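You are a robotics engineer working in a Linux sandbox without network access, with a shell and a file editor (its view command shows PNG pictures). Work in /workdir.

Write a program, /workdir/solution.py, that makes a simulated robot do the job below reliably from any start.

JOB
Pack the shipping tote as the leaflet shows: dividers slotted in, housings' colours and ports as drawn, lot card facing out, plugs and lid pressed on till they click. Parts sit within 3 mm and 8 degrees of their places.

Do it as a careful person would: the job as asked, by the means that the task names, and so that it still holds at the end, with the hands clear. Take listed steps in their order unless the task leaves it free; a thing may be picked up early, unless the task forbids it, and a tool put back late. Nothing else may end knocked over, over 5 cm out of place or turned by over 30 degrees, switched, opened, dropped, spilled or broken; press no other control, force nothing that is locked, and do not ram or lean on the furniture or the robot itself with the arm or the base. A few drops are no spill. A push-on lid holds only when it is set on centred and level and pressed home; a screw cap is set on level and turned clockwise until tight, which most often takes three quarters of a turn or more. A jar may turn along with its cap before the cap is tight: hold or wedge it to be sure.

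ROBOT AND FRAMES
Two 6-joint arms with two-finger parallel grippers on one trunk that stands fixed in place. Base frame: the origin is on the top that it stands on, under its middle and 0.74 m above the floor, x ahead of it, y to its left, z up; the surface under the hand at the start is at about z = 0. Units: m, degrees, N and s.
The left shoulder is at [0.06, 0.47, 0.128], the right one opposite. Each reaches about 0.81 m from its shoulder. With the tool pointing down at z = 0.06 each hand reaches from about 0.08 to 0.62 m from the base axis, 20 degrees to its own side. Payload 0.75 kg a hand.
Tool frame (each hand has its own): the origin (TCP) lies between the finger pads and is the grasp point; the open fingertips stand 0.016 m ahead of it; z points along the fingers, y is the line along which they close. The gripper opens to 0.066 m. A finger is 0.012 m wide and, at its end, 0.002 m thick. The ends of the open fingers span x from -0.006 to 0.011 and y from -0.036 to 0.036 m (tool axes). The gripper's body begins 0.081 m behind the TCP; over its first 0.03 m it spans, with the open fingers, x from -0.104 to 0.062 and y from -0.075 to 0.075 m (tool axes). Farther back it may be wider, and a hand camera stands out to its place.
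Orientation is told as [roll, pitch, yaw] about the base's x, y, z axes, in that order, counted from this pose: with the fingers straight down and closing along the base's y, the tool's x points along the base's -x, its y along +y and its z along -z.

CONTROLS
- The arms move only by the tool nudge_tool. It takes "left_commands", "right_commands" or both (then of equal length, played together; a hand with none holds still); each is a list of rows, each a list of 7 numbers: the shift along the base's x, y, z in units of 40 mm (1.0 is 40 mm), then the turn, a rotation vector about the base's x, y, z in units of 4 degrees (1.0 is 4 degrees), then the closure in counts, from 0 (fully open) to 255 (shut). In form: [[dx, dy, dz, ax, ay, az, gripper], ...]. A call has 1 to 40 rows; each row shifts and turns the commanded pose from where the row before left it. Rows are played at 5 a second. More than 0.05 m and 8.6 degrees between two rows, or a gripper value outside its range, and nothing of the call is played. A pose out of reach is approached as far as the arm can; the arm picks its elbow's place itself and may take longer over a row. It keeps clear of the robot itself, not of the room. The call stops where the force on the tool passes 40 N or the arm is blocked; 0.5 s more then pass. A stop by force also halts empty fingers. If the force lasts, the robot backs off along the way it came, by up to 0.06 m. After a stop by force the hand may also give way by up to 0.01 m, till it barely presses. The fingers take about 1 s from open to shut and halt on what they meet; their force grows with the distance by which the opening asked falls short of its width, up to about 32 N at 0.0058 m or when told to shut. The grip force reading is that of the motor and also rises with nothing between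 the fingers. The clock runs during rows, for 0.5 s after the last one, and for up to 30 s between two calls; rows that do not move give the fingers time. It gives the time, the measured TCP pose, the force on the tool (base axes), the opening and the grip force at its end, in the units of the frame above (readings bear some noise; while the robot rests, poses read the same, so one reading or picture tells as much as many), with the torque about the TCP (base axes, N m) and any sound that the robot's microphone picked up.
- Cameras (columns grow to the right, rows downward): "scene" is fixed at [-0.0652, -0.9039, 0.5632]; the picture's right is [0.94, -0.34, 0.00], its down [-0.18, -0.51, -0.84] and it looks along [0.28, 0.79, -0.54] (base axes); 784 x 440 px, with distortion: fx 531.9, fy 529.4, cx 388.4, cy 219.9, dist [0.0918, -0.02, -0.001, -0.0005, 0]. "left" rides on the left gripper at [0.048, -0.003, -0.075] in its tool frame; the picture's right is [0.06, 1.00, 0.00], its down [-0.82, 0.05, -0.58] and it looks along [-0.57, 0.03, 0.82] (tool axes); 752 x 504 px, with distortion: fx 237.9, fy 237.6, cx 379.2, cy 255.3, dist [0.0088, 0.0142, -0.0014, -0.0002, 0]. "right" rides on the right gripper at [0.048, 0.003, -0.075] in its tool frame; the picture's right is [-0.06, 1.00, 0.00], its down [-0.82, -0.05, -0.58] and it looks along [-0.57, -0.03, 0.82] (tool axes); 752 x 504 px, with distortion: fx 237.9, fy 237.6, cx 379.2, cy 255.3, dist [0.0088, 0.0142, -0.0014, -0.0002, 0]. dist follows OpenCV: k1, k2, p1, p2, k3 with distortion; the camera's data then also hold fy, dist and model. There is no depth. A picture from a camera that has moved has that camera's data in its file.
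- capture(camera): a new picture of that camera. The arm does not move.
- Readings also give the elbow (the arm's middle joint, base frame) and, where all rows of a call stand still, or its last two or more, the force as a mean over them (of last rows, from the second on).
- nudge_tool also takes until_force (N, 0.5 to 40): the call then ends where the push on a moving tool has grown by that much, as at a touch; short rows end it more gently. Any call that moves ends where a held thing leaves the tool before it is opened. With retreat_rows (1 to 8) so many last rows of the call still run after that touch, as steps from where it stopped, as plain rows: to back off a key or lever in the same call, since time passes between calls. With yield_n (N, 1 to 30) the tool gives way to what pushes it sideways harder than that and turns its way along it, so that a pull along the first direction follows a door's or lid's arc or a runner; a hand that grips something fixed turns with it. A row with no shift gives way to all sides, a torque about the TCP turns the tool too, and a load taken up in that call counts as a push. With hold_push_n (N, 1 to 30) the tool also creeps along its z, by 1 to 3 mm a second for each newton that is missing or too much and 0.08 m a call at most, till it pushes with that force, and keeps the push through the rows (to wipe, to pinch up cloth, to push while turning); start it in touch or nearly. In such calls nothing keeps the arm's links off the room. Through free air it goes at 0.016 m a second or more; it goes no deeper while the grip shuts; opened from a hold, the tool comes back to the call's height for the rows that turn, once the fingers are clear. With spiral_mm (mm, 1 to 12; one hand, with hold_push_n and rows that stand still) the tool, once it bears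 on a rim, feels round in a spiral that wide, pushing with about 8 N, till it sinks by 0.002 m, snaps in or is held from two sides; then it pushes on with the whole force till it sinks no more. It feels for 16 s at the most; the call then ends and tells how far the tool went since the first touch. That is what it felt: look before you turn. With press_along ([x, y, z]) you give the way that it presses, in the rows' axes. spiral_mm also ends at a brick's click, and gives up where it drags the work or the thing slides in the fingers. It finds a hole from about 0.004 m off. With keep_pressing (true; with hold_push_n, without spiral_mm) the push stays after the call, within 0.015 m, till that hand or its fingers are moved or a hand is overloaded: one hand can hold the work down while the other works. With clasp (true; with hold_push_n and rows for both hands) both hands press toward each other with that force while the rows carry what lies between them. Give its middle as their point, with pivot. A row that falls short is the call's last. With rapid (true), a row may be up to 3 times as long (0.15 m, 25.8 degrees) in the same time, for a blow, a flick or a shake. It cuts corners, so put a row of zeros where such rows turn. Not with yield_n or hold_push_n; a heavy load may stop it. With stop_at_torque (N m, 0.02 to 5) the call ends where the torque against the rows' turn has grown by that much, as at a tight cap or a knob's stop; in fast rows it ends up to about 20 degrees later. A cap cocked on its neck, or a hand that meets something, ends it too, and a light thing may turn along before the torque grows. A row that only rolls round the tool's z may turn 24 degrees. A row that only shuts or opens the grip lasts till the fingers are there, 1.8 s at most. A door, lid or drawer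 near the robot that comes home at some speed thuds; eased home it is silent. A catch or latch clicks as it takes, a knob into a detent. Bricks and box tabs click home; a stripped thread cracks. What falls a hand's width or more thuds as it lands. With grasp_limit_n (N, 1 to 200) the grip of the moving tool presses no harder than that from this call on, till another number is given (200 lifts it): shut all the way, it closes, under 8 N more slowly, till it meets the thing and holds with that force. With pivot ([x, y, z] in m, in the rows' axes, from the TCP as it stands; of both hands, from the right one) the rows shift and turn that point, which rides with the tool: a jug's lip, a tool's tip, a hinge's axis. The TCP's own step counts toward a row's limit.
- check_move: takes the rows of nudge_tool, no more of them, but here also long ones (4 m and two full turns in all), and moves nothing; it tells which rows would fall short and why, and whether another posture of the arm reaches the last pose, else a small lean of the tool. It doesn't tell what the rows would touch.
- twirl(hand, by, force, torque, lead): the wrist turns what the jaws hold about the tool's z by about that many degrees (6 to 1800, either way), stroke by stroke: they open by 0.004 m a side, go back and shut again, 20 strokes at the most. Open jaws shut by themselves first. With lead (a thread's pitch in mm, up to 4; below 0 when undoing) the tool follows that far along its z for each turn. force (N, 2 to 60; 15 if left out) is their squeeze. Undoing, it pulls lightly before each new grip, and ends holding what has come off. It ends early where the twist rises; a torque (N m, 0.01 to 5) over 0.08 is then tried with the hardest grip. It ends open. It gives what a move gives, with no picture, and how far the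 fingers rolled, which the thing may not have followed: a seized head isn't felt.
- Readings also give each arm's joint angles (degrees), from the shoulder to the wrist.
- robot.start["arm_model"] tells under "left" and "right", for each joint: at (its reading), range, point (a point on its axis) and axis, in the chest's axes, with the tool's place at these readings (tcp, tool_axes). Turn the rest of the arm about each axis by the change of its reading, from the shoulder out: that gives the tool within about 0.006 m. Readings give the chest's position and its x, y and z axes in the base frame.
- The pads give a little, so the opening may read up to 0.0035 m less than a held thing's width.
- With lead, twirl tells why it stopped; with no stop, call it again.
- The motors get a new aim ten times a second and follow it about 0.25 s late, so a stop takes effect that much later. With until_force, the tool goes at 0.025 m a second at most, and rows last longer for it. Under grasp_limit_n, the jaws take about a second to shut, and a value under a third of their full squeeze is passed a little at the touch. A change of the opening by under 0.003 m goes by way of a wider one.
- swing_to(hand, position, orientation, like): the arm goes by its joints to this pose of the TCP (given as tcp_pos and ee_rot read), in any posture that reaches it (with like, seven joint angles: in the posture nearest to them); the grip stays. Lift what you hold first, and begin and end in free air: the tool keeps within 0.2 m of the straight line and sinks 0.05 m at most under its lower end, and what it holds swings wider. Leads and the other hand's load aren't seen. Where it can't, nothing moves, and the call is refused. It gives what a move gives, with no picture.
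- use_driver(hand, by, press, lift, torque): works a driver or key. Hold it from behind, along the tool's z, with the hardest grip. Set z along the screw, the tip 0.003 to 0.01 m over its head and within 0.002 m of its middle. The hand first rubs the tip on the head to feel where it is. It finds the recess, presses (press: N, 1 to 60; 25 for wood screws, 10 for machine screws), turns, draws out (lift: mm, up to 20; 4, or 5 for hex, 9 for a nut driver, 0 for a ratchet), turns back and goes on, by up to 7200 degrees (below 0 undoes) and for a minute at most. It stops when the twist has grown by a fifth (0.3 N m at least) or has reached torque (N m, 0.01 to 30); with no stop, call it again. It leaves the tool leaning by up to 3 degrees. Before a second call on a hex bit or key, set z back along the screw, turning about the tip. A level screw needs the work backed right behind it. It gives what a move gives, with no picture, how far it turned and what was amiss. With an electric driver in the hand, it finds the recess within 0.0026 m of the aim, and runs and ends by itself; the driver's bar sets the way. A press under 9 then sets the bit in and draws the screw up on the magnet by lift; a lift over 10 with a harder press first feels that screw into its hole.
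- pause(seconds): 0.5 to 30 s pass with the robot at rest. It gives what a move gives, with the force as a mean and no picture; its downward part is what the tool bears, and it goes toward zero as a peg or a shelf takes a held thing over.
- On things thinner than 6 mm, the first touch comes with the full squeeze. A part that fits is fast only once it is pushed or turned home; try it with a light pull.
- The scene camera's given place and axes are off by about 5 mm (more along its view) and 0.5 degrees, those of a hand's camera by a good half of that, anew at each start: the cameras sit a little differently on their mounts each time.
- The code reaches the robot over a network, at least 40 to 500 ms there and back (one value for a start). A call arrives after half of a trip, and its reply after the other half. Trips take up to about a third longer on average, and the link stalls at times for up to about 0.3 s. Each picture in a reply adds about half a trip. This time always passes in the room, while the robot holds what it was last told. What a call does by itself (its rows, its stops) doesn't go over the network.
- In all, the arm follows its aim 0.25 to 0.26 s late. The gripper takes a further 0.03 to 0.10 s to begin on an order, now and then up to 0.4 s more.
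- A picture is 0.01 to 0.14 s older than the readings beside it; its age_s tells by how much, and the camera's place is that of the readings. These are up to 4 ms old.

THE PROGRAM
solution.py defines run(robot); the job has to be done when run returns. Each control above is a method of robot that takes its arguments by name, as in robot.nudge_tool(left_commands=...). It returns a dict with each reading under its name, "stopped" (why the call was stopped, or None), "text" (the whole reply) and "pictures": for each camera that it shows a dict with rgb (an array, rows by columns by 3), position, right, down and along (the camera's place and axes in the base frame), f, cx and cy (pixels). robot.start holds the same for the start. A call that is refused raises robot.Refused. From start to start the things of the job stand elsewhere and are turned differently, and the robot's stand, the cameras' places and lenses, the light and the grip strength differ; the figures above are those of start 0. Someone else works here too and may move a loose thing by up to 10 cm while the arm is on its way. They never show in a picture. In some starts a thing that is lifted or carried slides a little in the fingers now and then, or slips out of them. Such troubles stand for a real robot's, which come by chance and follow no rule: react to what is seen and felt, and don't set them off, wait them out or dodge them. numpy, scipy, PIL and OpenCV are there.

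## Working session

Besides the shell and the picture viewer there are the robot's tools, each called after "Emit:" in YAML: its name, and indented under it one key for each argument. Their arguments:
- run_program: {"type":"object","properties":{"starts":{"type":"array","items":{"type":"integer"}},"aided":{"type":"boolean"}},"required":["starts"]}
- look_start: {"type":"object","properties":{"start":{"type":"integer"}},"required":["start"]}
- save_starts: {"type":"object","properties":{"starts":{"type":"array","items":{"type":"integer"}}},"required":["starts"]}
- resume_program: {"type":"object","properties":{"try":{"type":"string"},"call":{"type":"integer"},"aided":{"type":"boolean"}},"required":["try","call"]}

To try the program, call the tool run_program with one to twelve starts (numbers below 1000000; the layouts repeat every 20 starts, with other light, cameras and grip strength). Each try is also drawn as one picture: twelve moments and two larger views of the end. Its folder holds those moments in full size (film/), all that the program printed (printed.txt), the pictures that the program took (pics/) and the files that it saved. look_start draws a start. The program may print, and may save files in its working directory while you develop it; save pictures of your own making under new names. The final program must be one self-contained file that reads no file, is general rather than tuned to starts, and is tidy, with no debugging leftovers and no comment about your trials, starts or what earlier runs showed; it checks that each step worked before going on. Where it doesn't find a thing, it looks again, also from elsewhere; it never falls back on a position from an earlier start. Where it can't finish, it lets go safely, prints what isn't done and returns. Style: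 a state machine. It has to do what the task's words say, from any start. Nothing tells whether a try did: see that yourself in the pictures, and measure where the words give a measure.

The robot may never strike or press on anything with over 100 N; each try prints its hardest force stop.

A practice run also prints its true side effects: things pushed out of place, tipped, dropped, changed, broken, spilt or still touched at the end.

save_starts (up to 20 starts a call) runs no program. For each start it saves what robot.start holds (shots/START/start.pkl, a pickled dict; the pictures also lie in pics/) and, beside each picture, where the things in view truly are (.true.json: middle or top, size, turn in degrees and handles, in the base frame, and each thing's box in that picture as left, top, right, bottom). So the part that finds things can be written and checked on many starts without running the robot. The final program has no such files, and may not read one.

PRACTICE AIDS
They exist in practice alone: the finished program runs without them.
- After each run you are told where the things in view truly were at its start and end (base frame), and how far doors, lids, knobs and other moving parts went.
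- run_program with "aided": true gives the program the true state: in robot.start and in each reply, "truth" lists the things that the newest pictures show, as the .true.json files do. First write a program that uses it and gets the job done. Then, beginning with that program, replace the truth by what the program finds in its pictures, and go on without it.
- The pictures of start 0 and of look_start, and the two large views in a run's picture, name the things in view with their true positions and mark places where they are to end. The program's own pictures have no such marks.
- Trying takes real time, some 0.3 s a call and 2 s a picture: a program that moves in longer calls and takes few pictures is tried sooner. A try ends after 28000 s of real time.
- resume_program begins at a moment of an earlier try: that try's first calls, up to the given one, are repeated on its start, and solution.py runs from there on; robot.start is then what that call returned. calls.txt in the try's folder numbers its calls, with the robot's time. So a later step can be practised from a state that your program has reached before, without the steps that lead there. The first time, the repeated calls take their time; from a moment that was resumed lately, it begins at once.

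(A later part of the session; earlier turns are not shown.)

```bash
cd /workdir && ls && wc -l src/*.py dev/*.py && cat src/10_geometry.py src/20_shapes.py
```

```text
__pycache__
build.py
dev
ed.py
lg
mont.py
pics
runs
shots
solution.py
src
start0
v
   156 src/10_geometry.py
   308 src/20_shapes.py
   276 src/30_vision.py
    85 src/40_calibration.py
   187 src/50_arm.py
   204 src/60_recognition.py
   174 src/70_scene.py
   217 src/80_planner.py
   126 src/85_surveyor.py
   233 src/88_handler.py
   152 src/90_packer.py
    19 dev/a1.py
    12 dev/a2.py
     4 dev/cache.py
  2118 dev/core.py
    65 dev/data.py
    51 dev/fing.py
    16 dev/k1.py
     8 dev/k2.py
     9 dev/k3.py
     8 dev/k4.py
     9 dev/k5.py
    29 dev/kfit.py
    52 dev/kin.py
     5 dev/m1.py
    11 dev/m2.py
    15 dev/m3.py
    10 dev/m4.py
    10 dev/m5.py
    14 dev/m6.py
    18 dev/m7.py
    12 dev/m8.py
    31 dev/m9.py
    77 dev/rp.py
     1 dev/short.py
    33 dev/t1.py
    17 dev/t2.py
    16 dev/t5.py
    76 dev/tote1.py
    20 dev/tote2.py
    45 dev/vw.py
    38 dev/wrap.py
    52 dev/x1.py
    19 dev/x2.py
     4 dev/x3.py
    34 dev/x4.py
    15 dev/x5.py
  5091 total
"""Packs the shipping tote as its leaflet shows.

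The arms' readings are off by millimetres and degrees, so every part is measured
with the hand cameras by fitting a model of its edges, and the arms calibrate
themselves on the tote. A state machine (Packer) then takes the leaflet's steps
in their order: find the part, pick it, line it up, set it in, check it.
Lengths are in metres and angles in radians; poses are 4 x 4 matrices.
"""
from dataclasses import dataclass, replace
from enum import Enum, auto
from itertools import chain, islice, product

import cv2
import numpy as np
from scipy.spatial.transform import Rotation

MM = 0.001
DEG = np.pi / 180


# ------------------------------------------------------------------ geometry

def frame(rotation=np.eye(3), origin=(0, 0, 0)):
    pose = np.eye(4)
    pose[:3, :3], pose[:3, 3] = rotation, origin
    return pose


def shift(x=0.0, y=0.0, z=0.0):
    return frame(origin=(x, y, z))


def turn_x(angle):
    c, s = np.cos(angle), np.sin(angle)
    return frame([[1, 0, 0], [0, c, -s], [0, s, c]])


def turn_y(angle):
    c, s = np.cos(angle), np.sin(angle)
    return frame([[c, 0, s], [0, 1, 0], [-s, 0, c]])


def turn_z(angle):
    c, s = np.cos(angle), np.sin(angle)
    return frame([[c, -s, 0], [s, c, 0], [0, 0, 1]])


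def inverse(pose):
    return frame(pose[:3, :3].T, -pose[:3, :3].T @ pose[:3, 3])


def apply(pose, points):
    return np.asarray(points) @ pose[:3, :3].T + pose[:3, 3]


def motion(steps):
    """The pose(s) for six-vector(s) of a shift and a rotation vector."""
    steps = np.array(steps, float)
    poses = np.zeros(steps.shape[:-1] + (4, 4))
    poses[..., :3, :3] = Rotation.from_rotvec(steps[..., 3:]).as_matrix()
    poses[..., :3, 3], poses[..., 3, 3] = steps[..., :3], 1
    return poses


def as_step(pose):
    return np.r_[pose[:3, 3], Rotation.from_matrix(pose[:3, :3]).as_rotvec()]


def difference(goal, pose):
    """The shift and the turn, in base axes, that take pose to goal."""
    return as_step(frame(goal[:3, :3] @ pose[:3, :3].T, goal[:3, 3] - pose[:3, 3]))


def adjoint(pose):
    """Tells a small motion given in the pose's own axes in its parent's axes."""
    rotation = pose[:3, :3]
    lever = np.cross(pose[:3, 3], rotation.T).T
    return np.block([[rotation, lever], [np.zeros((3, 3)), rotation]])


def spread(mm, degrees):
    """A pose's covariance from its standard deviations."""
    return np.diag(np.r_[np.ones(3) * mm * MM, np.ones(3) * degrees * DEG] ** 2)


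def length(vectors):
    return np.linalg.norm(vectors, axis=-1)


def unit(vectors):
    return vectors / np.maximum(length(vectors), 1e-12)[..., None]


def wrap(angle):
    return (angle + np.pi) % (2 * np.pi) - np.pi


def heading(pose):
    return np.arctan2(pose[1, 0], pose[0, 0])


def standing(x, y, yaw=0.0, z=0.0):
    return shift(x, y, z) @ turn_z(yaw)


def raised(pose, height):
    return shift(z=height) @ pose


def turned_about(pose, point, rotation_vector):
    return shift(*point) @ motion(np.r_[0, 0, 0, rotation_vector]) @ shift(*-point) @ pose


# ---------------------------------------------------------------- kinematics

UPPER_ARM, FOREARM, HAND, ELBOW_OFFSET = 0.30585, 0.3, 0.1997, 11.227 * DEG
DOWNWARD = turn_y(np.pi)


def links(shoulder, q):
    """The frames after each of the six joints, and that of the tool."""
    waist = shift(*shoulder) @ turn_z(q[0])
    upper = waist @ turn_y(q[1] + ELBOW_OFFSET)
    elbow = upper @ shift(z=UPPER_ARM) @ turn_y(q[2] - ELBOW_OFFSET)
    roll = elbow @ shift(z=FOREARM) @ turn_z(q[3])
    pitch = roll @ turn_y(q[4])
    flange = pitch @ turn_z(q[5])
    return waist, upper, elbow, roll, pitch, flange, flange @ shift(z=HAND)


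def forward(shoulder, q):
    return links(shoulder, q)[-1]


def jacobian(shoulder, q, point=(0, 0, 0)):
    """How a point of the tool moves and turns, in base axes, with each joint."""
    frames = links(shoulder, q)
    axes = np.array([f[:3, k] for f, k in zip(frames, (2, 1, 1, 2, 1, 2))])
    levers = apply(frames[-1], point) - np.array([f[:3, 3] for f in frames[:6]])
    return np.vstack([np.cross(axes, levers).T, axes.T])


def backward(shoulder, pose):
    """Joint angles for a tool pose; the arm is straight if it is out of reach."""
    wrist = pose[:3, 3] - HAND * pose[:3, 2] - shoulder
    cosine = (wrist @ wrist - UPPER_ARM ** 2 - FOREARM ** 2) / (2 * UPPER_ARM * FOREARM)
    bend = np.arccos(np.clip(cosine, -1, 1))
    waist = np.arctan2(wrist[1], wrist[0])
    lean = (np.arctan2(length(wrist[:2]), wrist[2])
            - np.arctan2(FOREARM * np.sin(bend), UPPER_ARM + FOREARM * np.cos(bend)))
    rest = (turn_z(waist) @ turn_y(lean + bend))[:3, :3].T @ pose[:3, :3]
    return np.array([waist, lean - ELBOW_OFFSET, bend + ELBOW_OFFSET,
                     np.arctan2(rest[1, 2], rest[0, 2]), np.arccos(np.clip(rest[2, 2], -1, 1)),
                     np.arctan2(rest[2, 1], -rest[2, 0])])


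# -------------------------------------------------------------------- shapes

TABLE, NEUTRAL, WHITE, RED, ORANGE, PURPLE, YELLOW, BLUE, WOOD, DARK, GREEN, ANY = (
    1 << bit for bit in range(12))

# One point of an edge: where it is, the way the edge runs, the normals and depths of
# the faces that meet there, the colours on its inner side and those that must not be
# on its outer side, and whether the inner side is lighter (1) or darker (-1).
EDGE = np.dtype([("at", float, 3), ("run", float, 3), ("face", float, (2, 3)),
                 ("depth", float, 2), ("inner", int), ("not_outer", int),
                 ("lighter", float), ("painted", bool)])
UP = np.array([0.0, 0.0, 1.0])


def edge_points(at, run, face, side, depth, inner, not_outer, lighter, painted):
    points = np.zeros(len(at), EDGE)
    points["at"], points["run"], points["depth"] = at, run, depth
    points["face"][:, 0], points["face"][:, 1] = face, side
    points["inner"], points["not_outer"] = inner, not_outer
    points["lighter"], points["painted"] = lighter, painted
    return points


def line(start, end, face, side, depth=(1, 1), inner=ANY, not_outer=0, lighter=0,
         painted=False):
    start, end = np.array(start, float), np.array(end, float)
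    count = max(int(length(end - start) / MM), 3)
    at = np.linspace(start, end, count)[1:-1]
    return edge_points(at, unit(end - start), face, side, depth, inner, not_outer, lighter,
                       painted)


def compass(count):
    angles = np.linspace(0, 2 * np.pi, count, endpoint=False)
    return np.c_[np.cos(angles), np.sin(angles), 0 * angles]


def circle(x, z, radius, face=UP, inner=ANY, not_outer=0, lighter=0, painted=False):
    """A level circle, given in millimetres."""
    out = compass(int(14 * radius))
    return edge_points(((x, 0, z) + radius * out) * MM, np.cross(UP, out), face, out, (1, 1),
                       inner, not_outer, lighter, painted)


class Block:
    """A box along the axes, given by its ranges in millimetres."""

    def __init__(self, x, y, z):
        self.low, self.high = np.sort(np.array([x, y, z], float)).T * MM
        self.middle, self.half = (self.low + self.high) / 2, (self.high - self.low) / 2
        self.corners = np.array(list(product(*zip(self.low, self.high))))

    def borders(self):
        """Each of the twelve edges as its two ends and its two faces' normals."""
        axes = np.eye(3)
        for (i, j), a, b in product(((2, 0), (2, 1), (0, 1)), (1, -1), (1, -1)):
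            face, side = a * axes[i], b * axes[j]
            middle = self.middle + (face + side) * self.half
            reach = np.cross(face, side) * self.half
            yield middle - reach, middle + reach, face, side

    def edges(self, colour, outlined=True):
        return np.concatenate([
            line(start, end, face, side, (2 * abs(side) @ self.half, 2 * abs(face) @ self.half),
                 colour, colour * outlined, lighter=face[2] > 0)
            for start, end, face, side in self.borders()])

    def mouth(self):
        """The upper edges of a dark hollow of this size."""
        return np.concatenate([line(start, end, face, side, lighter=-1, painted=True)
                               for start, end, face, side in self.borders() if face[2] > 0])

    def skeleton(self, spacing=0.015):
        """Points along its edges."""
        return np.vstack([np.linspace(start, end, int(length(end - start) / spacing) + 2)
                          for start, end, _, _ in self.borders()])

    def distance(self, points):
        beyond = abs(points - self.middle) - self.half
        return length(np.maximum(beyond, 0)) + np.minimum(beyond.max(-1), 0)

    def crossing(self, points, way, margin):
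        """After what shares of a way the rays from points enter and leave it."""
        way = np.where(abs(way) < 1e-9, 1e-9, way)
        a, b = (self.low - margin - points) / way, (self.high + margin - points) / way
        return np.minimum(a, b).max(-1), np.maximum(a, b).min(-1)

    def hides(self, points, eye, margin):
        """Whether it stands between each point and the eye."""
        enter, leave = self.crossing(points, eye - points, margin)
        return (enter < leave) & (enter > 0) & (enter < 1) | (self.distance(points) < -0.6 * MM)


class Drum(Block):
    """An upright cylinder about the origin, given in millimetres."""

    def __init__(self, radius, z):
        super().__init__((-radius, radius), (-radius, radius), z)
        self.radius = radius * MM
        self.corners = np.vstack([(radius * compass(12) + height * UP) * MM for height in z])

    def flanks(self, colour):
        """Lines along its side, two of which make its outline."""
        out = compass(48)
        return np.concatenate([
            line(self.radius * out[k] + self.low * UP, self.radius * out[k] + self.high * UP,
                 out[k - 1], out[k + 1], inner=colour, not_outer=colour)
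            for k in range(0, 48, 2)])

    def distance(self, points):
        return np.maximum(length(points[..., :2]) - self.radius, super().distance(points))

    def crossing(self, points, way, margin):
        enter, leave = super().crossing(points, way, margin)
        speed = np.maximum(length(way[..., :2]), 1e-9)
        nearest = -(points * way)[..., :2].sum(-1) / speed ** 2
        gap = length((points + nearest[..., None] * way)[..., :2])
        half = np.sqrt(np.maximum((self.radius + margin / 2) ** 2 - gap ** 2, 0)) / speed
        return np.maximum(enter, nearest - half), np.minimum(leave, nearest + half)


@dataclass
class Grip:
    """Fingers close along this frame's y and reach so deep past its origin."""
    frame: np.ndarray
    width: float
    depth: float
    cost: float = 0.0


@dataclass
class Mark:
    """A face that is known by a dark spot beside a light one."""
    normal: np.ndarray
    dark: np.ndarray
    light: np.ndarray


@dataclass(eq=False)
class Shape:
    """A kind of thing. Its origin is the middle of its underside.

    It looks and fits the same in `twins` headings. Rests are the turns in which it
    may lie on the table, upright first. It is righted by quarter turns about its `axle`.
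    """
    name: str
    colour: int
    body: Block
    edges: np.ndarray
    solids: list
    grips: tuple = ()
    twins: int = 1
    rests: tuple = (np.eye(4),)
    mark: Mark = None
    axle: tuple = None

    def alike(self, pose):
        return [pose @ turn_z(2 * np.pi * k / self.twins) for k in range(self.twins)]

    def resting(self, place, turn):
        """Its pose when it lies, so turned, with its middle over a place."""
        corners = apply(turn, np.vstack([solid.corners for solid in self.solids]))
        return place @ shift(*-apply(turn, self.body.middle)[:2], -corners[:, 2].min()) @ turn


@dataclass(eq=False)
class Thing:
    """A shape at a pose; it is unsure while it is not known which way its mark faces."""
    shape: Shape
    pose: np.ndarray
    unsure: bool = False

    @property
    def middle(self):
        return apply(self.pose, self.shape.body.middle)

    @property
    def corners(self):
        return apply(self.pose, np.vstack([solid.corners for solid in self.shape.solids]))

    @property
    def solids(self):
        return [(self.pose, solid) for solid in self.shape.solids]

    @property
    def upright(self):
        return self.pose[2, 2] > 0.9

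    def distance(self, point):
        return self.shape.body.distance(apply(inverse(self.pose), point))

    def within(self, pose):
        """The same thing, told in the frame in which its own frame has this pose."""
        return Thing(self.shape, pose @ self.pose)


def patch(x, y, z):
    """A grid of points over ranges given in millimetres."""
    return np.array(list(product(*(np.unique(np.linspace(*r, 5)) for r in (x, y, z))))) * MM


def plate(name, size, grips, colour=WHITE, twins=2, mark=None):
    long, thick, high = size
    body = Block((-long / 2, long / 2), (-thick / 2, thick / 2), (0, high))
    grips = [Grip(shift(x * MM, 0, (high - 6) * MM), thick * MM, depth * MM) for x, depth in grips]
    return Shape(name, colour, body, body.edges(colour), [body], grips, twins,
                 (np.eye(4), turn_x(90 * DEG)), mark)


def housing(name, colour):
    body = Block((-30, 30), (-14, 14), (0, 22))
    port = circle(PORT_X / MM, 22, 4.4, lighter=-1, painted=True)
    grips = [Grip(standing(0, 0, 90 * DEG, 11 * MM), 60 * MM, 2 * MM, 2)]
    for x in (0, -18, 18):
        at = shift(x * MM, 0, 11 * MM)
        grips += [Grip(at, 28 * MM, -3 * MM, 4 * bool(x)),
                  Grip(at @ turn_x(90 * DEG), 22 * MM, -5 * MM, 4 * bool(x))]
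    mark = Mark(UP, patch((-15, -11), (-2, 2), (22, 22)), patch((8, 15), (-3, 3), (22, 22)))
    return Shape(name, colour, body, np.concatenate([body.edges(colour), port]), [body], grips, 1,
                 (np.eye(4), turn_x(90 * DEG), turn_y(90 * DEG)), mark, axle=(1, 0, 0))


def plug():
    solids = [Drum(4, (0, 6)), Drum(7.5, (6, 8.5)), Drum(6.75, (8.5, 21))]
    outline = {"inner": RED, "not_outer": RED}
    edges = [circle(0, 21, 6.75, **outline), circle(0, 8.2, 7.5, **outline),
             circle(0, 6.2, 7.5, -UP, **outline), circle(0, 0.2, 3.9, -UP, **outline),
             solids[0].flanks(RED), solids[2].flanks(RED)]
    return Shape("plug", RED, Block((-6, 6), (-6, 6), (4, 21)), np.concatenate(edges), solids,
                 [Grip(shift(z=15.5 * MM), 13.5 * MM, 4 * MM)], 12,
                 (np.eye(4), turn_y(93 * DEG), turn_y(np.pi)), axle=(0, 1, 0))


def lid():
    body = Block((-116, 116), (-68, 68), (7, 10))
    handle, skirt = Block((-35, 35), (-9, 9), (10, 27)), Block((-111, 111), (-63, 63), (0, 7))
    return Shape("lid", BLUE, body, body.edges(BLUE), [body, handle, skirt],
                 [Grip(shift(z=20 * MM), 18 * MM, 5 * MM)], 2, axle=(1, 0, 0))


def tote():
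    body = Block((-116, 116), (-68, 68), (0, 50))
    holder = Block((-36, 36), (-85.8, -68), (0, 20))
    walls = [Block((112 * s, 116 * s), (-68, 68), (0, 50)) for s in (1, -1)]
    walls += [Block((-116, 116), (64 * s, 68 * s), (0, 50)) for s in (1, -1)]
    holder_edges = holder.edges(YELLOW)
    top_rim = (holder_edges["at"][:, 1] < -0.07) & (holder_edges["at"][:, 2] > 0.0195)
    edges = [body.edges(NEUTRAL), holder_edges[top_rim],
             Block((-112.4, 112.4), (-64.35, 64.35), (9, 50)).mouth(),
             Block((-30.9, 30.9), (-82.1, -78.3), (2, 20)).mouth()]
    foam = Block((-112, 112), (-64, 64), (0, 9))
    return Shape("tote", NEUTRAL, body, np.concatenate(edges), walls + [holder, foam])


def obstacle(name, body, colour=ANY):
    return Shape(name, colour, body, body.edges(colour), [body])


PORT_X = -0.013
TOTE, PLUG, LID = tote(), plug(), lid()
LONG_DIVIDER = plate("long divider", (222, 3, 32), [(0, 7)])
SHORT_DIVIDER = plate("short divider", (126, 3, 32), [(-17, 7), (17, 7)])
CARD = plate("lot card", (60, 2, 40), [(0, 3.5)], WHITE | GREEN, 1,
             Mark(np.array([0, -1.0, 0]), patch((-24, 24), (-1, -1), (33, 37)),
                  patch((-27, 27), (-1, -1), (16, 28))))
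PURPLE_HOUSING = housing("purple housing", PURPLE)
ORANGE_HOUSING = housing("orange housing", ORANGE)
PARTS = (LONG_DIVIDER, SHORT_DIVIDER, CARD, PURPLE_HOUSING, ORANGE_HOUSING, PLUG, LID)
LEAFLET = obstacle("leaflet", Block((0, 2), (-210, 210), (0, 300)), WHITE)
LEAFLET_LEAN = turn_y(30 * DEG)
WALL = obstacle("wall behind the leaflet", Block((210, 500), (-1000, 1000), (0, 1000)))

FINGERTIP = np.array([3.8, 0, 16]) * MM


def finger_edges(opening):
    """The straight parts of the fingers' outlines, in tool axes."""
    parts = []
    for s in (1, -1):
        for start, end, side in (((8, 0, 16), (-0.5, 0, 16), (0, -s, 0)),
                                 ((-2.7, 0.4, 11), (-24.2, 6.47, -48), (0, -s, 0)),
                                 ((9.5, 3.2, 13), (15.34, 15.94, -16), (1, 0, 0))):
            ends = (np.array([start, end]) * MM + (0, opening / 2, 0)) * (1, s, 1)
            parts.append(line(*ends, -UP, side, inner=DARK, lighter=-1, painted=True))
    return np.concatenate(parts)


def finger_hulls(opening):
    """Convex sets of points that enclose the fingers, in tool axes."""
    wedge = list(product((-1.5, 9), (0, 2), [16])) + list(product((-28, 23), (5, 33), [-55]))
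    knuckle = [(x, y, z) for y in (4, 26) for x, z in
               ((30, -44), (31, -60), (20, -75), (0, -90), (-30, -90), (-30, -55))]
    return [(np.array(hull) * MM + (0, opening / 2, 0)) * (1, s, 1)
            for hull in (wedge, knuckle) for s in (1, -1)]


def finger_points(opening):
    """Points on the fingers' skin, in tool axes."""
    back = np.r_[0:20:4, 20:40:5, 40:75:10]
    rim = [np.c_[x, y, 16 - back] for x in (-1 - 0.37 * back, 4 - 0.08 * back, 9 + 0.2 * back)
           for y in (0.1 * back, np.minimum(2 + 0.44 * back, 26))]
    return np.vstack([(np.vstack(rim) * MM + (0, opening / 2, 0)) * (1, s, 1) for s in (1, -1)])


HAND_SOLIDS = [Block((-44, 24), (-75, 75), (-111, -81)), Block((24, 62), (-15, 15), (-98, -70)),
               Block((-125, -44), (-24, 24), (-158, -95)), Block((-48, 28), (-32, 32), (-225, -111))]
HAND_POINTS = np.vstack([solid.skeleton(0.03) for solid in HAND_SOLIDS])
```

```bash
cd /workdir && cat src/88_handler.py src/90_packer.py
```

```text
# ------------------------------------------------------------------ handling

@dataclass(eq=False)
class Place:
    """A part's pose in the tote, how far above that it first may touch, and its push."""
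    shape: Shape
    pose: np.ndarray
    entry: float
    push: float
    clicks: bool = False


POCKETS = (-0.076, 0.0, 0.076)
ROWS = {PURPLE_HOUSING: 0.033, ORANGE_HOUSING: -0.033}
STEPS = (
    [Place(LONG_DIVIDER, shift(z=0.009), 0.041, 6)],
    [Place(SHORT_DIVIDER, standing(x, 0, 90 * DEG, 0.009), 0.041, 6) for x in (-0.038, 0.038)],
    *([Place(shape, shift(x, y, 0.004), 0.005, 6) for x in POCKETS] for shape, y in ROWS.items()),
    [Place(PLUG, shift(x + PORT_X, y, 0.02), 0.006, 15, True)
     for x, y in product(POCKETS, ROWS.values())],
    [Place(CARD, shift(0, -0.0802, 0.008), 0.012, 4)],
    [Place(LID, shift(z=0.043), 0.007, 25, True)],
)


def squared(pose, grip):
    """A part's pose in tool axes, once the pads have centred and squared it."""
    between = pose @ grip.frame
    axis = between[:3, 1] * np.sign(between[1, 1])
    return shift(y=-between[1, 3]) @ turned_about(pose, between[:3, 3], np.cross(axis, (0, 1, 0)))


def nearest_alike(shape, pose, wanted):
    return min(shape.alike(pose), key=lambda alike: length(difference(alike, wanted)[3:]))


class Handler:
    """Picks parts up, carries them and sets them in, measuring before each touch."""

    def __init__(self, scene, planner):
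        self.scene, self.planner = scene, planner

    def measure(self, arm, view, part, mm):
        """Fits a loose part anew; tells if it is still there, and turned as it was."""
        settled = part.corners[:, 2].min() < 3 * MM and abs(part.pose[2, :3]).max() > 0.995
        lean = 0.3 if settled else 3
        doubt = (on_table(part.pose, mm, mm, 0.5 if settled or part.upright else 1.5, lean)
                 + self.scene.calibration.doubt(arm.name, arm.q, part.pose))
        screens = [solid for solid in self.scene.obstacles(but=part)
                   if nearby([solid], part.middle, 0.1)]
        fit = best_match(view, part, doubt, screens)
        contrast = part.shape.mark and view.contrast(part.shape.mark, fit.pose)
        if fit.good() and (contrast is None or contrast > 0.08):
            part.pose = fit.pose
            return True
        self.scene.forget(part)
        self.scene.notice(view)
        self.scene.leads.append(([part.shape], part.middle))
        return False

    def measure_held(self, arm, viewer, view):
        """Fits a held part, which may have slid in the fingers; tells if it fits."""
        held, into = arm.held.within(arm.tool), adjoint(inverse(arm.held.pose) @ shift(*FINGERTIP))
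        doubt = arm.held.doubt + into @ spread(0.15, 0.2) @ into.T
        if viewer is not arm:
            doubt = doubt + spread(0.6, 0.3)
        slid = doubt + into @ spread((4, 0.3, 4), (0.5, 10, 0.5)) @ into.T
        screens = self.scene.tote_solids() + self.scene.screens(viewer, loads=False)
        fit = match(view, held, doubt, screens, search=False)
        if not fit.good(0.9):
            other = best_match(view, held, slid, screens)
            fit = other if other.share + other.weakest > fit.share + fit.weakest + 0.25 else fit
        if fit.good():
            arm.held.pose, arm.held.doubt = inverse(arm.tool) @ fit.pose, fit.covariance
        return fit.good()

    def measure_packed(self, view, thing, mm=1.0, degrees=1.5):
        """Fits a part in the tote anew; tells if it fits."""
        screens = [] if thing.shape is LID else self.scene.tote_solids(but=thing)
        screens += [solid for arm in self.scene.arms if arm.held
                    for solid in arm.held.within(arm.tool).solids]
        fit = best_match(view, thing.within(self.scene.tote), spread(mm, degrees), screens)
        if fit.good():
            thing.pose = inverse(self.scene.tote) @ fit.pose
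        return fit.good()

    def opening(self, part, goal, grip):
        """As wide as there is room for, up to 8 mm on either side of the part."""
        near = nearby(self.scene.obstacles(but=part), part.middle, 0.15)
        room = clearance(apply(goal, finger_points(grip.width)), near)
        return min(grip.width + 2 * np.clip(room, 3 * MM, 8 * MM), WIDEST)

    def take(self, arm, part, grip):
        """Shuts the fingers on a part; tells if they hold it."""
        in_hand = squared(inverse(arm.tool) @ part.pose, grip)
        opened = arm.asked_opening
        arm.grip(0)
        if not max(grip.width - 0.004, grip.width / 4) < arm.opening < grip.width + 0.002:
            arm.grip(opened)
            return False
        into = adjoint(inverse(in_hand) @ shift(*FINGERTIP))
        doubt = into @ spread((1 + part.shape.body.half[0] * 10, 0.5, 0.7), (1, 1.5, 1)) @ into.T
        arm.held = Load(part.shape, in_hand, doubt=doubt, width=arm.opening)
        return True

    def pick(self, part, leg):
        """Looks at a part twice on the way down, grips and lifts it; tells if it has it."""
        arm = leg.arm
        part.pose = leg.source
        if not self.planner.travel(arm, raised(part.pose @ leg.grasp, HOVER)):
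            raise Trouble(f"there is no way to the {part.shape.name}")
        if not self.measure(arm, self.scene.look(arm), part, 3):
            return False
        if length(difference(part.pose, leg.source)[:3]) > 0.012:
            return False
        arm.asked_opening = self.opening(part, part.pose @ leg.grasp, leg.grip)
        arm.move(raised(part.pose @ leg.grasp, 0.024))
        if not self.measure(arm, self.scene.look(arm), part, 1):
            return False
        goal = part.pose @ leg.grasp
        arm.settle(raised(goal, 0.02), across=1.2 * MM, height=6 * MM, tries=3)
        arm.move(goal, 0.04)
        arm.settle(goal, across=1.5 * MM, height=MM, tries=3)
        if not self.take(arm, part, leg.grip):
            return False
        self.scene.forget(part)
        arm.move(raised(arm.tool, HOVER), 0.08)
        return True

    def observe(self, arm, target):
        """Brings the other hand to where it sees a held part from the side; tells if it could."""
        viewer, subject = self.scene.other(arm), raised(target, 0.04)[:3, 3]
        azimuths = bearing(viewer, subject) + np.array([0, 20, -20, 40, -40, 60, -60]) * DEG
        poses = [viewpoint(subject, azimuth, elevation * DEG, distance)
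                 for elevation, distance in ((35, 0.25), (35, 0.3), (25, 0.35))
                 for azimuth in azimuths if abs(np.sin(azimuth - heading(target))) > 0.5]
        return self.planner.view_from(viewer, poses, alone=False, room=0.03)

    def carrier(self, place):
        """The packed housing that a plug's place is in."""
        return next(thing for thing in self.scene.packed
                    if thing.shape in ROWS and thing.distance(place.pose[:3, 3]) < 0)

    def sight(self, arm, viewers, place):
        """Measures the tote and the held part in the same pictures."""
        seen = []
        for viewer in viewers:
            view = self.scene.look(viewer)
            hidden = viewer is arm and place.shape is LID and len(viewers) > 1
            seen.append((not hidden and self.scene.follow_tote(viewer, view),
                         self.measure_held(arm, viewer, view)))
            if place.shape is PLUG:
                self.measure_packed(view, self.carrier(place), (0.7, 0.7, 0.2), (0.3, 0.3, 1))
        tote_seen, part_seen = np.any(seen, axis=0)
        if not part_seen:
            arm.grip(0)
        if not tote_seen and (len(viewers) > 1 or place.shape is not LID):
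            raise Trouble("the tote is not where it was")

    def goal(self, leg, place):
        """The tool's pose when the held part is seated."""
        seat = place.pose
        if place.shape is PLUG:
            seat = shift(*apply(self.carrier(place).pose, (PORT_X, 0, 0.022))[:2], seat[2, 3])
        target = nearest_alike(place.shape, self.scene.tote @ seat, leg.target)
        if length(difference(target, leg.target)[:3]) > 0.02:
            raise Trouble("the tote has moved")
        return target @ inverse(leg.arm.held.pose)

    def insert(self, leg, place):
        """Lines the held part up over its place, seats it and lets go."""
        arm = leg.arm
        if not self.planner.travel(arm, raised(self.goal(leg, place), HOVER + 0.01)):
            raise Trouble("there is no way to the tote")
        viewers = [arm]
        if place.shape.colour & (WHITE | BLUE) and self.observe(arm, leg.target):
            viewers.insert(0, self.scene.other(arm))
        self.sight(arm, viewers, place)
        for attempt in range(4):
            arm.move(raised(self.goal(leg, place), place.entry + 0.007), 0.06)
            self.sight(arm, viewers, place)
            self.scene.calibration.tote_touched()
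            if self.seat(arm, self.goal(leg, place), place, feel=attempt > 0):
                self.release(arm, 0.006)
                return
        raise Trouble(f"the {place.shape.name} does not go in")

    def seat(self, arm, goal, place, feel):
        """Dips the part into its place, feeling round if asked to; tells if it is home."""
        foot, clicks = arm.held.pose[:3, 3], arm.clicks

        def height():
            return -arm.miss(goal, foot)[2]

        def entered():
            return height() < place.entry - 2.5 * MM or arm.clicks > clicks

        over = arm.dipped(arm.posture(raised(goal, place.entry)), -2.5 * MM)
        arm.settle(self.scene.calibration.tool(arm.name, over), foot, twist=0.5 * DEG)
        for _ in range(3):
            if not entered():
                arm.dip(min(height() - place.entry + 4 * MM, 6 * MM))
        if not entered() and not feel:
            return False
        if not entered():
            arm.press(place.push, spiral_mm=3)
        if entered():
            arm.press(place.push if arm.clicks == clicks else 3)
        home = arm.clicks > clicks if place.clicks else height() < 2.5 * MM
        arm.ease(3 if home and place.clicks else place.push)
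        return home

    def release(self, arm, wider):
        arm.held = None
        arm.grip(min(arm.opening + wider, WIDEST))
        arm.move(raised(arm.tool, HOVER), 0.08)

    def set_down(self, leg):
        """Stands the held part on the table, if its place there is still free."""
        arm = leg.arm
        if not self.planner.travel(arm, raised(leg.target @ inverse(arm.held.pose), HOVER)):
            raise Trouble("there is no way to a free place")
        self.measure_held(arm, arm, self.scene.look(arm))
        goal, foot = leg.target @ inverse(arm.held.pose), arm.held.pose[:3, 3]
        arm.move(raised(goal, 0.005), 0.06)
        for _ in range(4):
            height = -arm.miss(goal, foot)[2]
            if height > 0.7 * MM:
                arm.dip(height)
        self.scene.remember(arm.held.within(arm.tool))
        self.release(arm, 0.016)


# ------------------------------------------------------------------- packing

class State(Enum):
    PREPARE = auto()
    CHOOSE = auto()
    PICK = auto()
    CARRY = auto()
    INSERT = auto()
    SET_DOWN = auto()
    CHECK = auto()
    RECOVER = auto()
    LEAVE = auto()
    DONE = auto()


class Packer:
    """The state machine. Each state is a method that returns the next state."""
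    PATIENCE = 14

    def __init__(self, robot):
        self.scene = Scene(robot)
        self.planner = Planner(self.scene)
        self.surveyor = Surveyor(self.scene, self.planner)
        self.handler = Handler(self.scene, self.planner)
        self.prepared = False
        self.filled = {}
        self.part = self.place = self.leg = self.trouble = None
        self.attempts = 0

    def run(self):
        state = State.PREPARE
        while state is not State.DONE:
            try:
                state = getattr(self, state.name.lower())()
            except Trouble as trouble:
                print(f"{state.name.lower()}: {trouble}")
                self.attempts += 1
                if state is State.LEAVE:
                    break
                state = State.RECOVER if self.attempts < self.PATIENCE else State.LEAVE
        missing = [place.shape.name for step in STEPS for place in step if place not in self.filled]
        print("Not done: " + ", ".join(missing) if missing else "The tote is packed.")

    def prepare(self):
        self.surveyor.place_cameras()
        self.surveyor.find_leaflet()
        self.surveyor.find_tote()
        self.surveyor.calibrate_arms()
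        self.surveyor.survey()
        self.prepared = True
        return State.CHOOSE

    def choose(self):
        """Takes the easiest part and place of the first step that is not done."""
        steps = [[place for place in step if place not in self.filled] for step in STEPS]
        places = next((step for step in steps if step), None)
        if places is None or self.attempts >= self.PATIENCE:
            return State.LEAVE
        shape = places[0].shape
        if not self.surveyor.search(shape):
            print(f"No {shape.name} is to be found.")
            return State.LEAVE
        options = []
        for part in self.surveyor.known(shape):
            picks = self.planner.picks(part, 15 if part.upright else 5)
            in_tote = Thing(TOTE, self.scene.tote).distance(part.middle) < 0.02
            for place in places:
                leg = self.planner.onto(part, picks, self.scene.tote @ place.pose)
                options.append(((not in_tote, leg.cost if leg else np.inf), part, picks, place))
        for _, self.part, picks, self.place in sorted(options, key=lambda option: option[0]):
            self.leg = self.planner.plan(self.part, picks, self.scene.tote @ self.place.pose)
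            if self.leg:
                return State.PICK
        print(f"No {shape.name} can be brought to its place.")
        return State.LEAVE

    def pick(self):
        self.attempts += 1
        if self.handler.pick(self.part, self.leg):
            return State.INSERT if self.leg.final else State.SET_DOWN
        self.planner.withdraw(self.leg.arm)
        return State.CHOOSE

    def carry(self):
        """Plans anew for a part that is in the hand."""
        arm = self.leg.arm
        hold = replace(self.leg, grasp=inverse(arm.held.pose), cost=0.0, final=True)
        self.leg = self.planner.plan(self.part, [hold], self.scene.tote @ self.place.pose) or self.leg
        return State.INSERT if self.leg.final else State.SET_DOWN

    def insert(self):
        self.handler.insert(self.leg, self.place)
        return State.CHECK

    def set_down(self):
        self.handler.set_down(self.leg)
        return State.CHOOSE

    def sits(self, place, thing):
        """Whether a part is seen in its place, from where the hand is or from elsewhere."""
        arm, spot = self.leg.arm, apply(self.scene.tote, place.pose[:3, 3])
        arm.grip(WIDEST)
        views = chain([(arm, self.scene.look(arm))], self.surveyor.views_of(spot, distance=0.22),
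                      self.surveyor.views_of(spot, (40, 30), distance=0.3))
        for viewer, view in views:
            thing.pose = place.pose
            if self.scene.follow_tote(viewer, view) and self.handler.measure_packed(view, thing):
                off = difference(thing.pose, place.pose)
                if length(off[:3]) < 2.8 * MM and length(off[3:]) < 6 * DEG:
                    return True
        return False

    def check(self):
        thing = Thing(self.place.shape, self.place.pose)
        self.scene.packed.append(thing)
        if self.sits(self.place, thing):
            self.filled[self.place], self.attempts = thing, 0
        else:
            self.scene.packed.remove(thing)
            self.surveyor.examine_tote(thing.shape)
        return State.CHOOSE

    def recover(self):
        """Frees the hands and finds out what they hold and where things are now."""
        dropped = [arm.held.within(arm.tool) for arm in self.scene.arms if arm.lost_load]
        for arm in self.scene.arms:
            if arm.lost_load:
                arm.held = None
            self.planner.withdraw(arm)
        if not self.prepared:
            return State.PREPARE
        self.scene.calibration.tote_touched()
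        self.surveyor.find_tote()
        for thing in dropped:
            before = len(self.scene.loose)
            self.surveyor.look_at(thing.middle, distance=0.27)
            if len(self.scene.loose) <= before:
                self.surveyor.examine_tote(thing.shape)
        return State.CARRY if any(arm.held for arm in self.scene.arms) else State.CHOOSE

    def leave(self):
        """Lets go of whatever is held and takes both hands clear."""
        for arm in self.scene.arms:
            self.planner.withdraw(arm)
            self.planner.park(arm)
        return State.DONE


def run(robot):
    Packer(robot).run()
```

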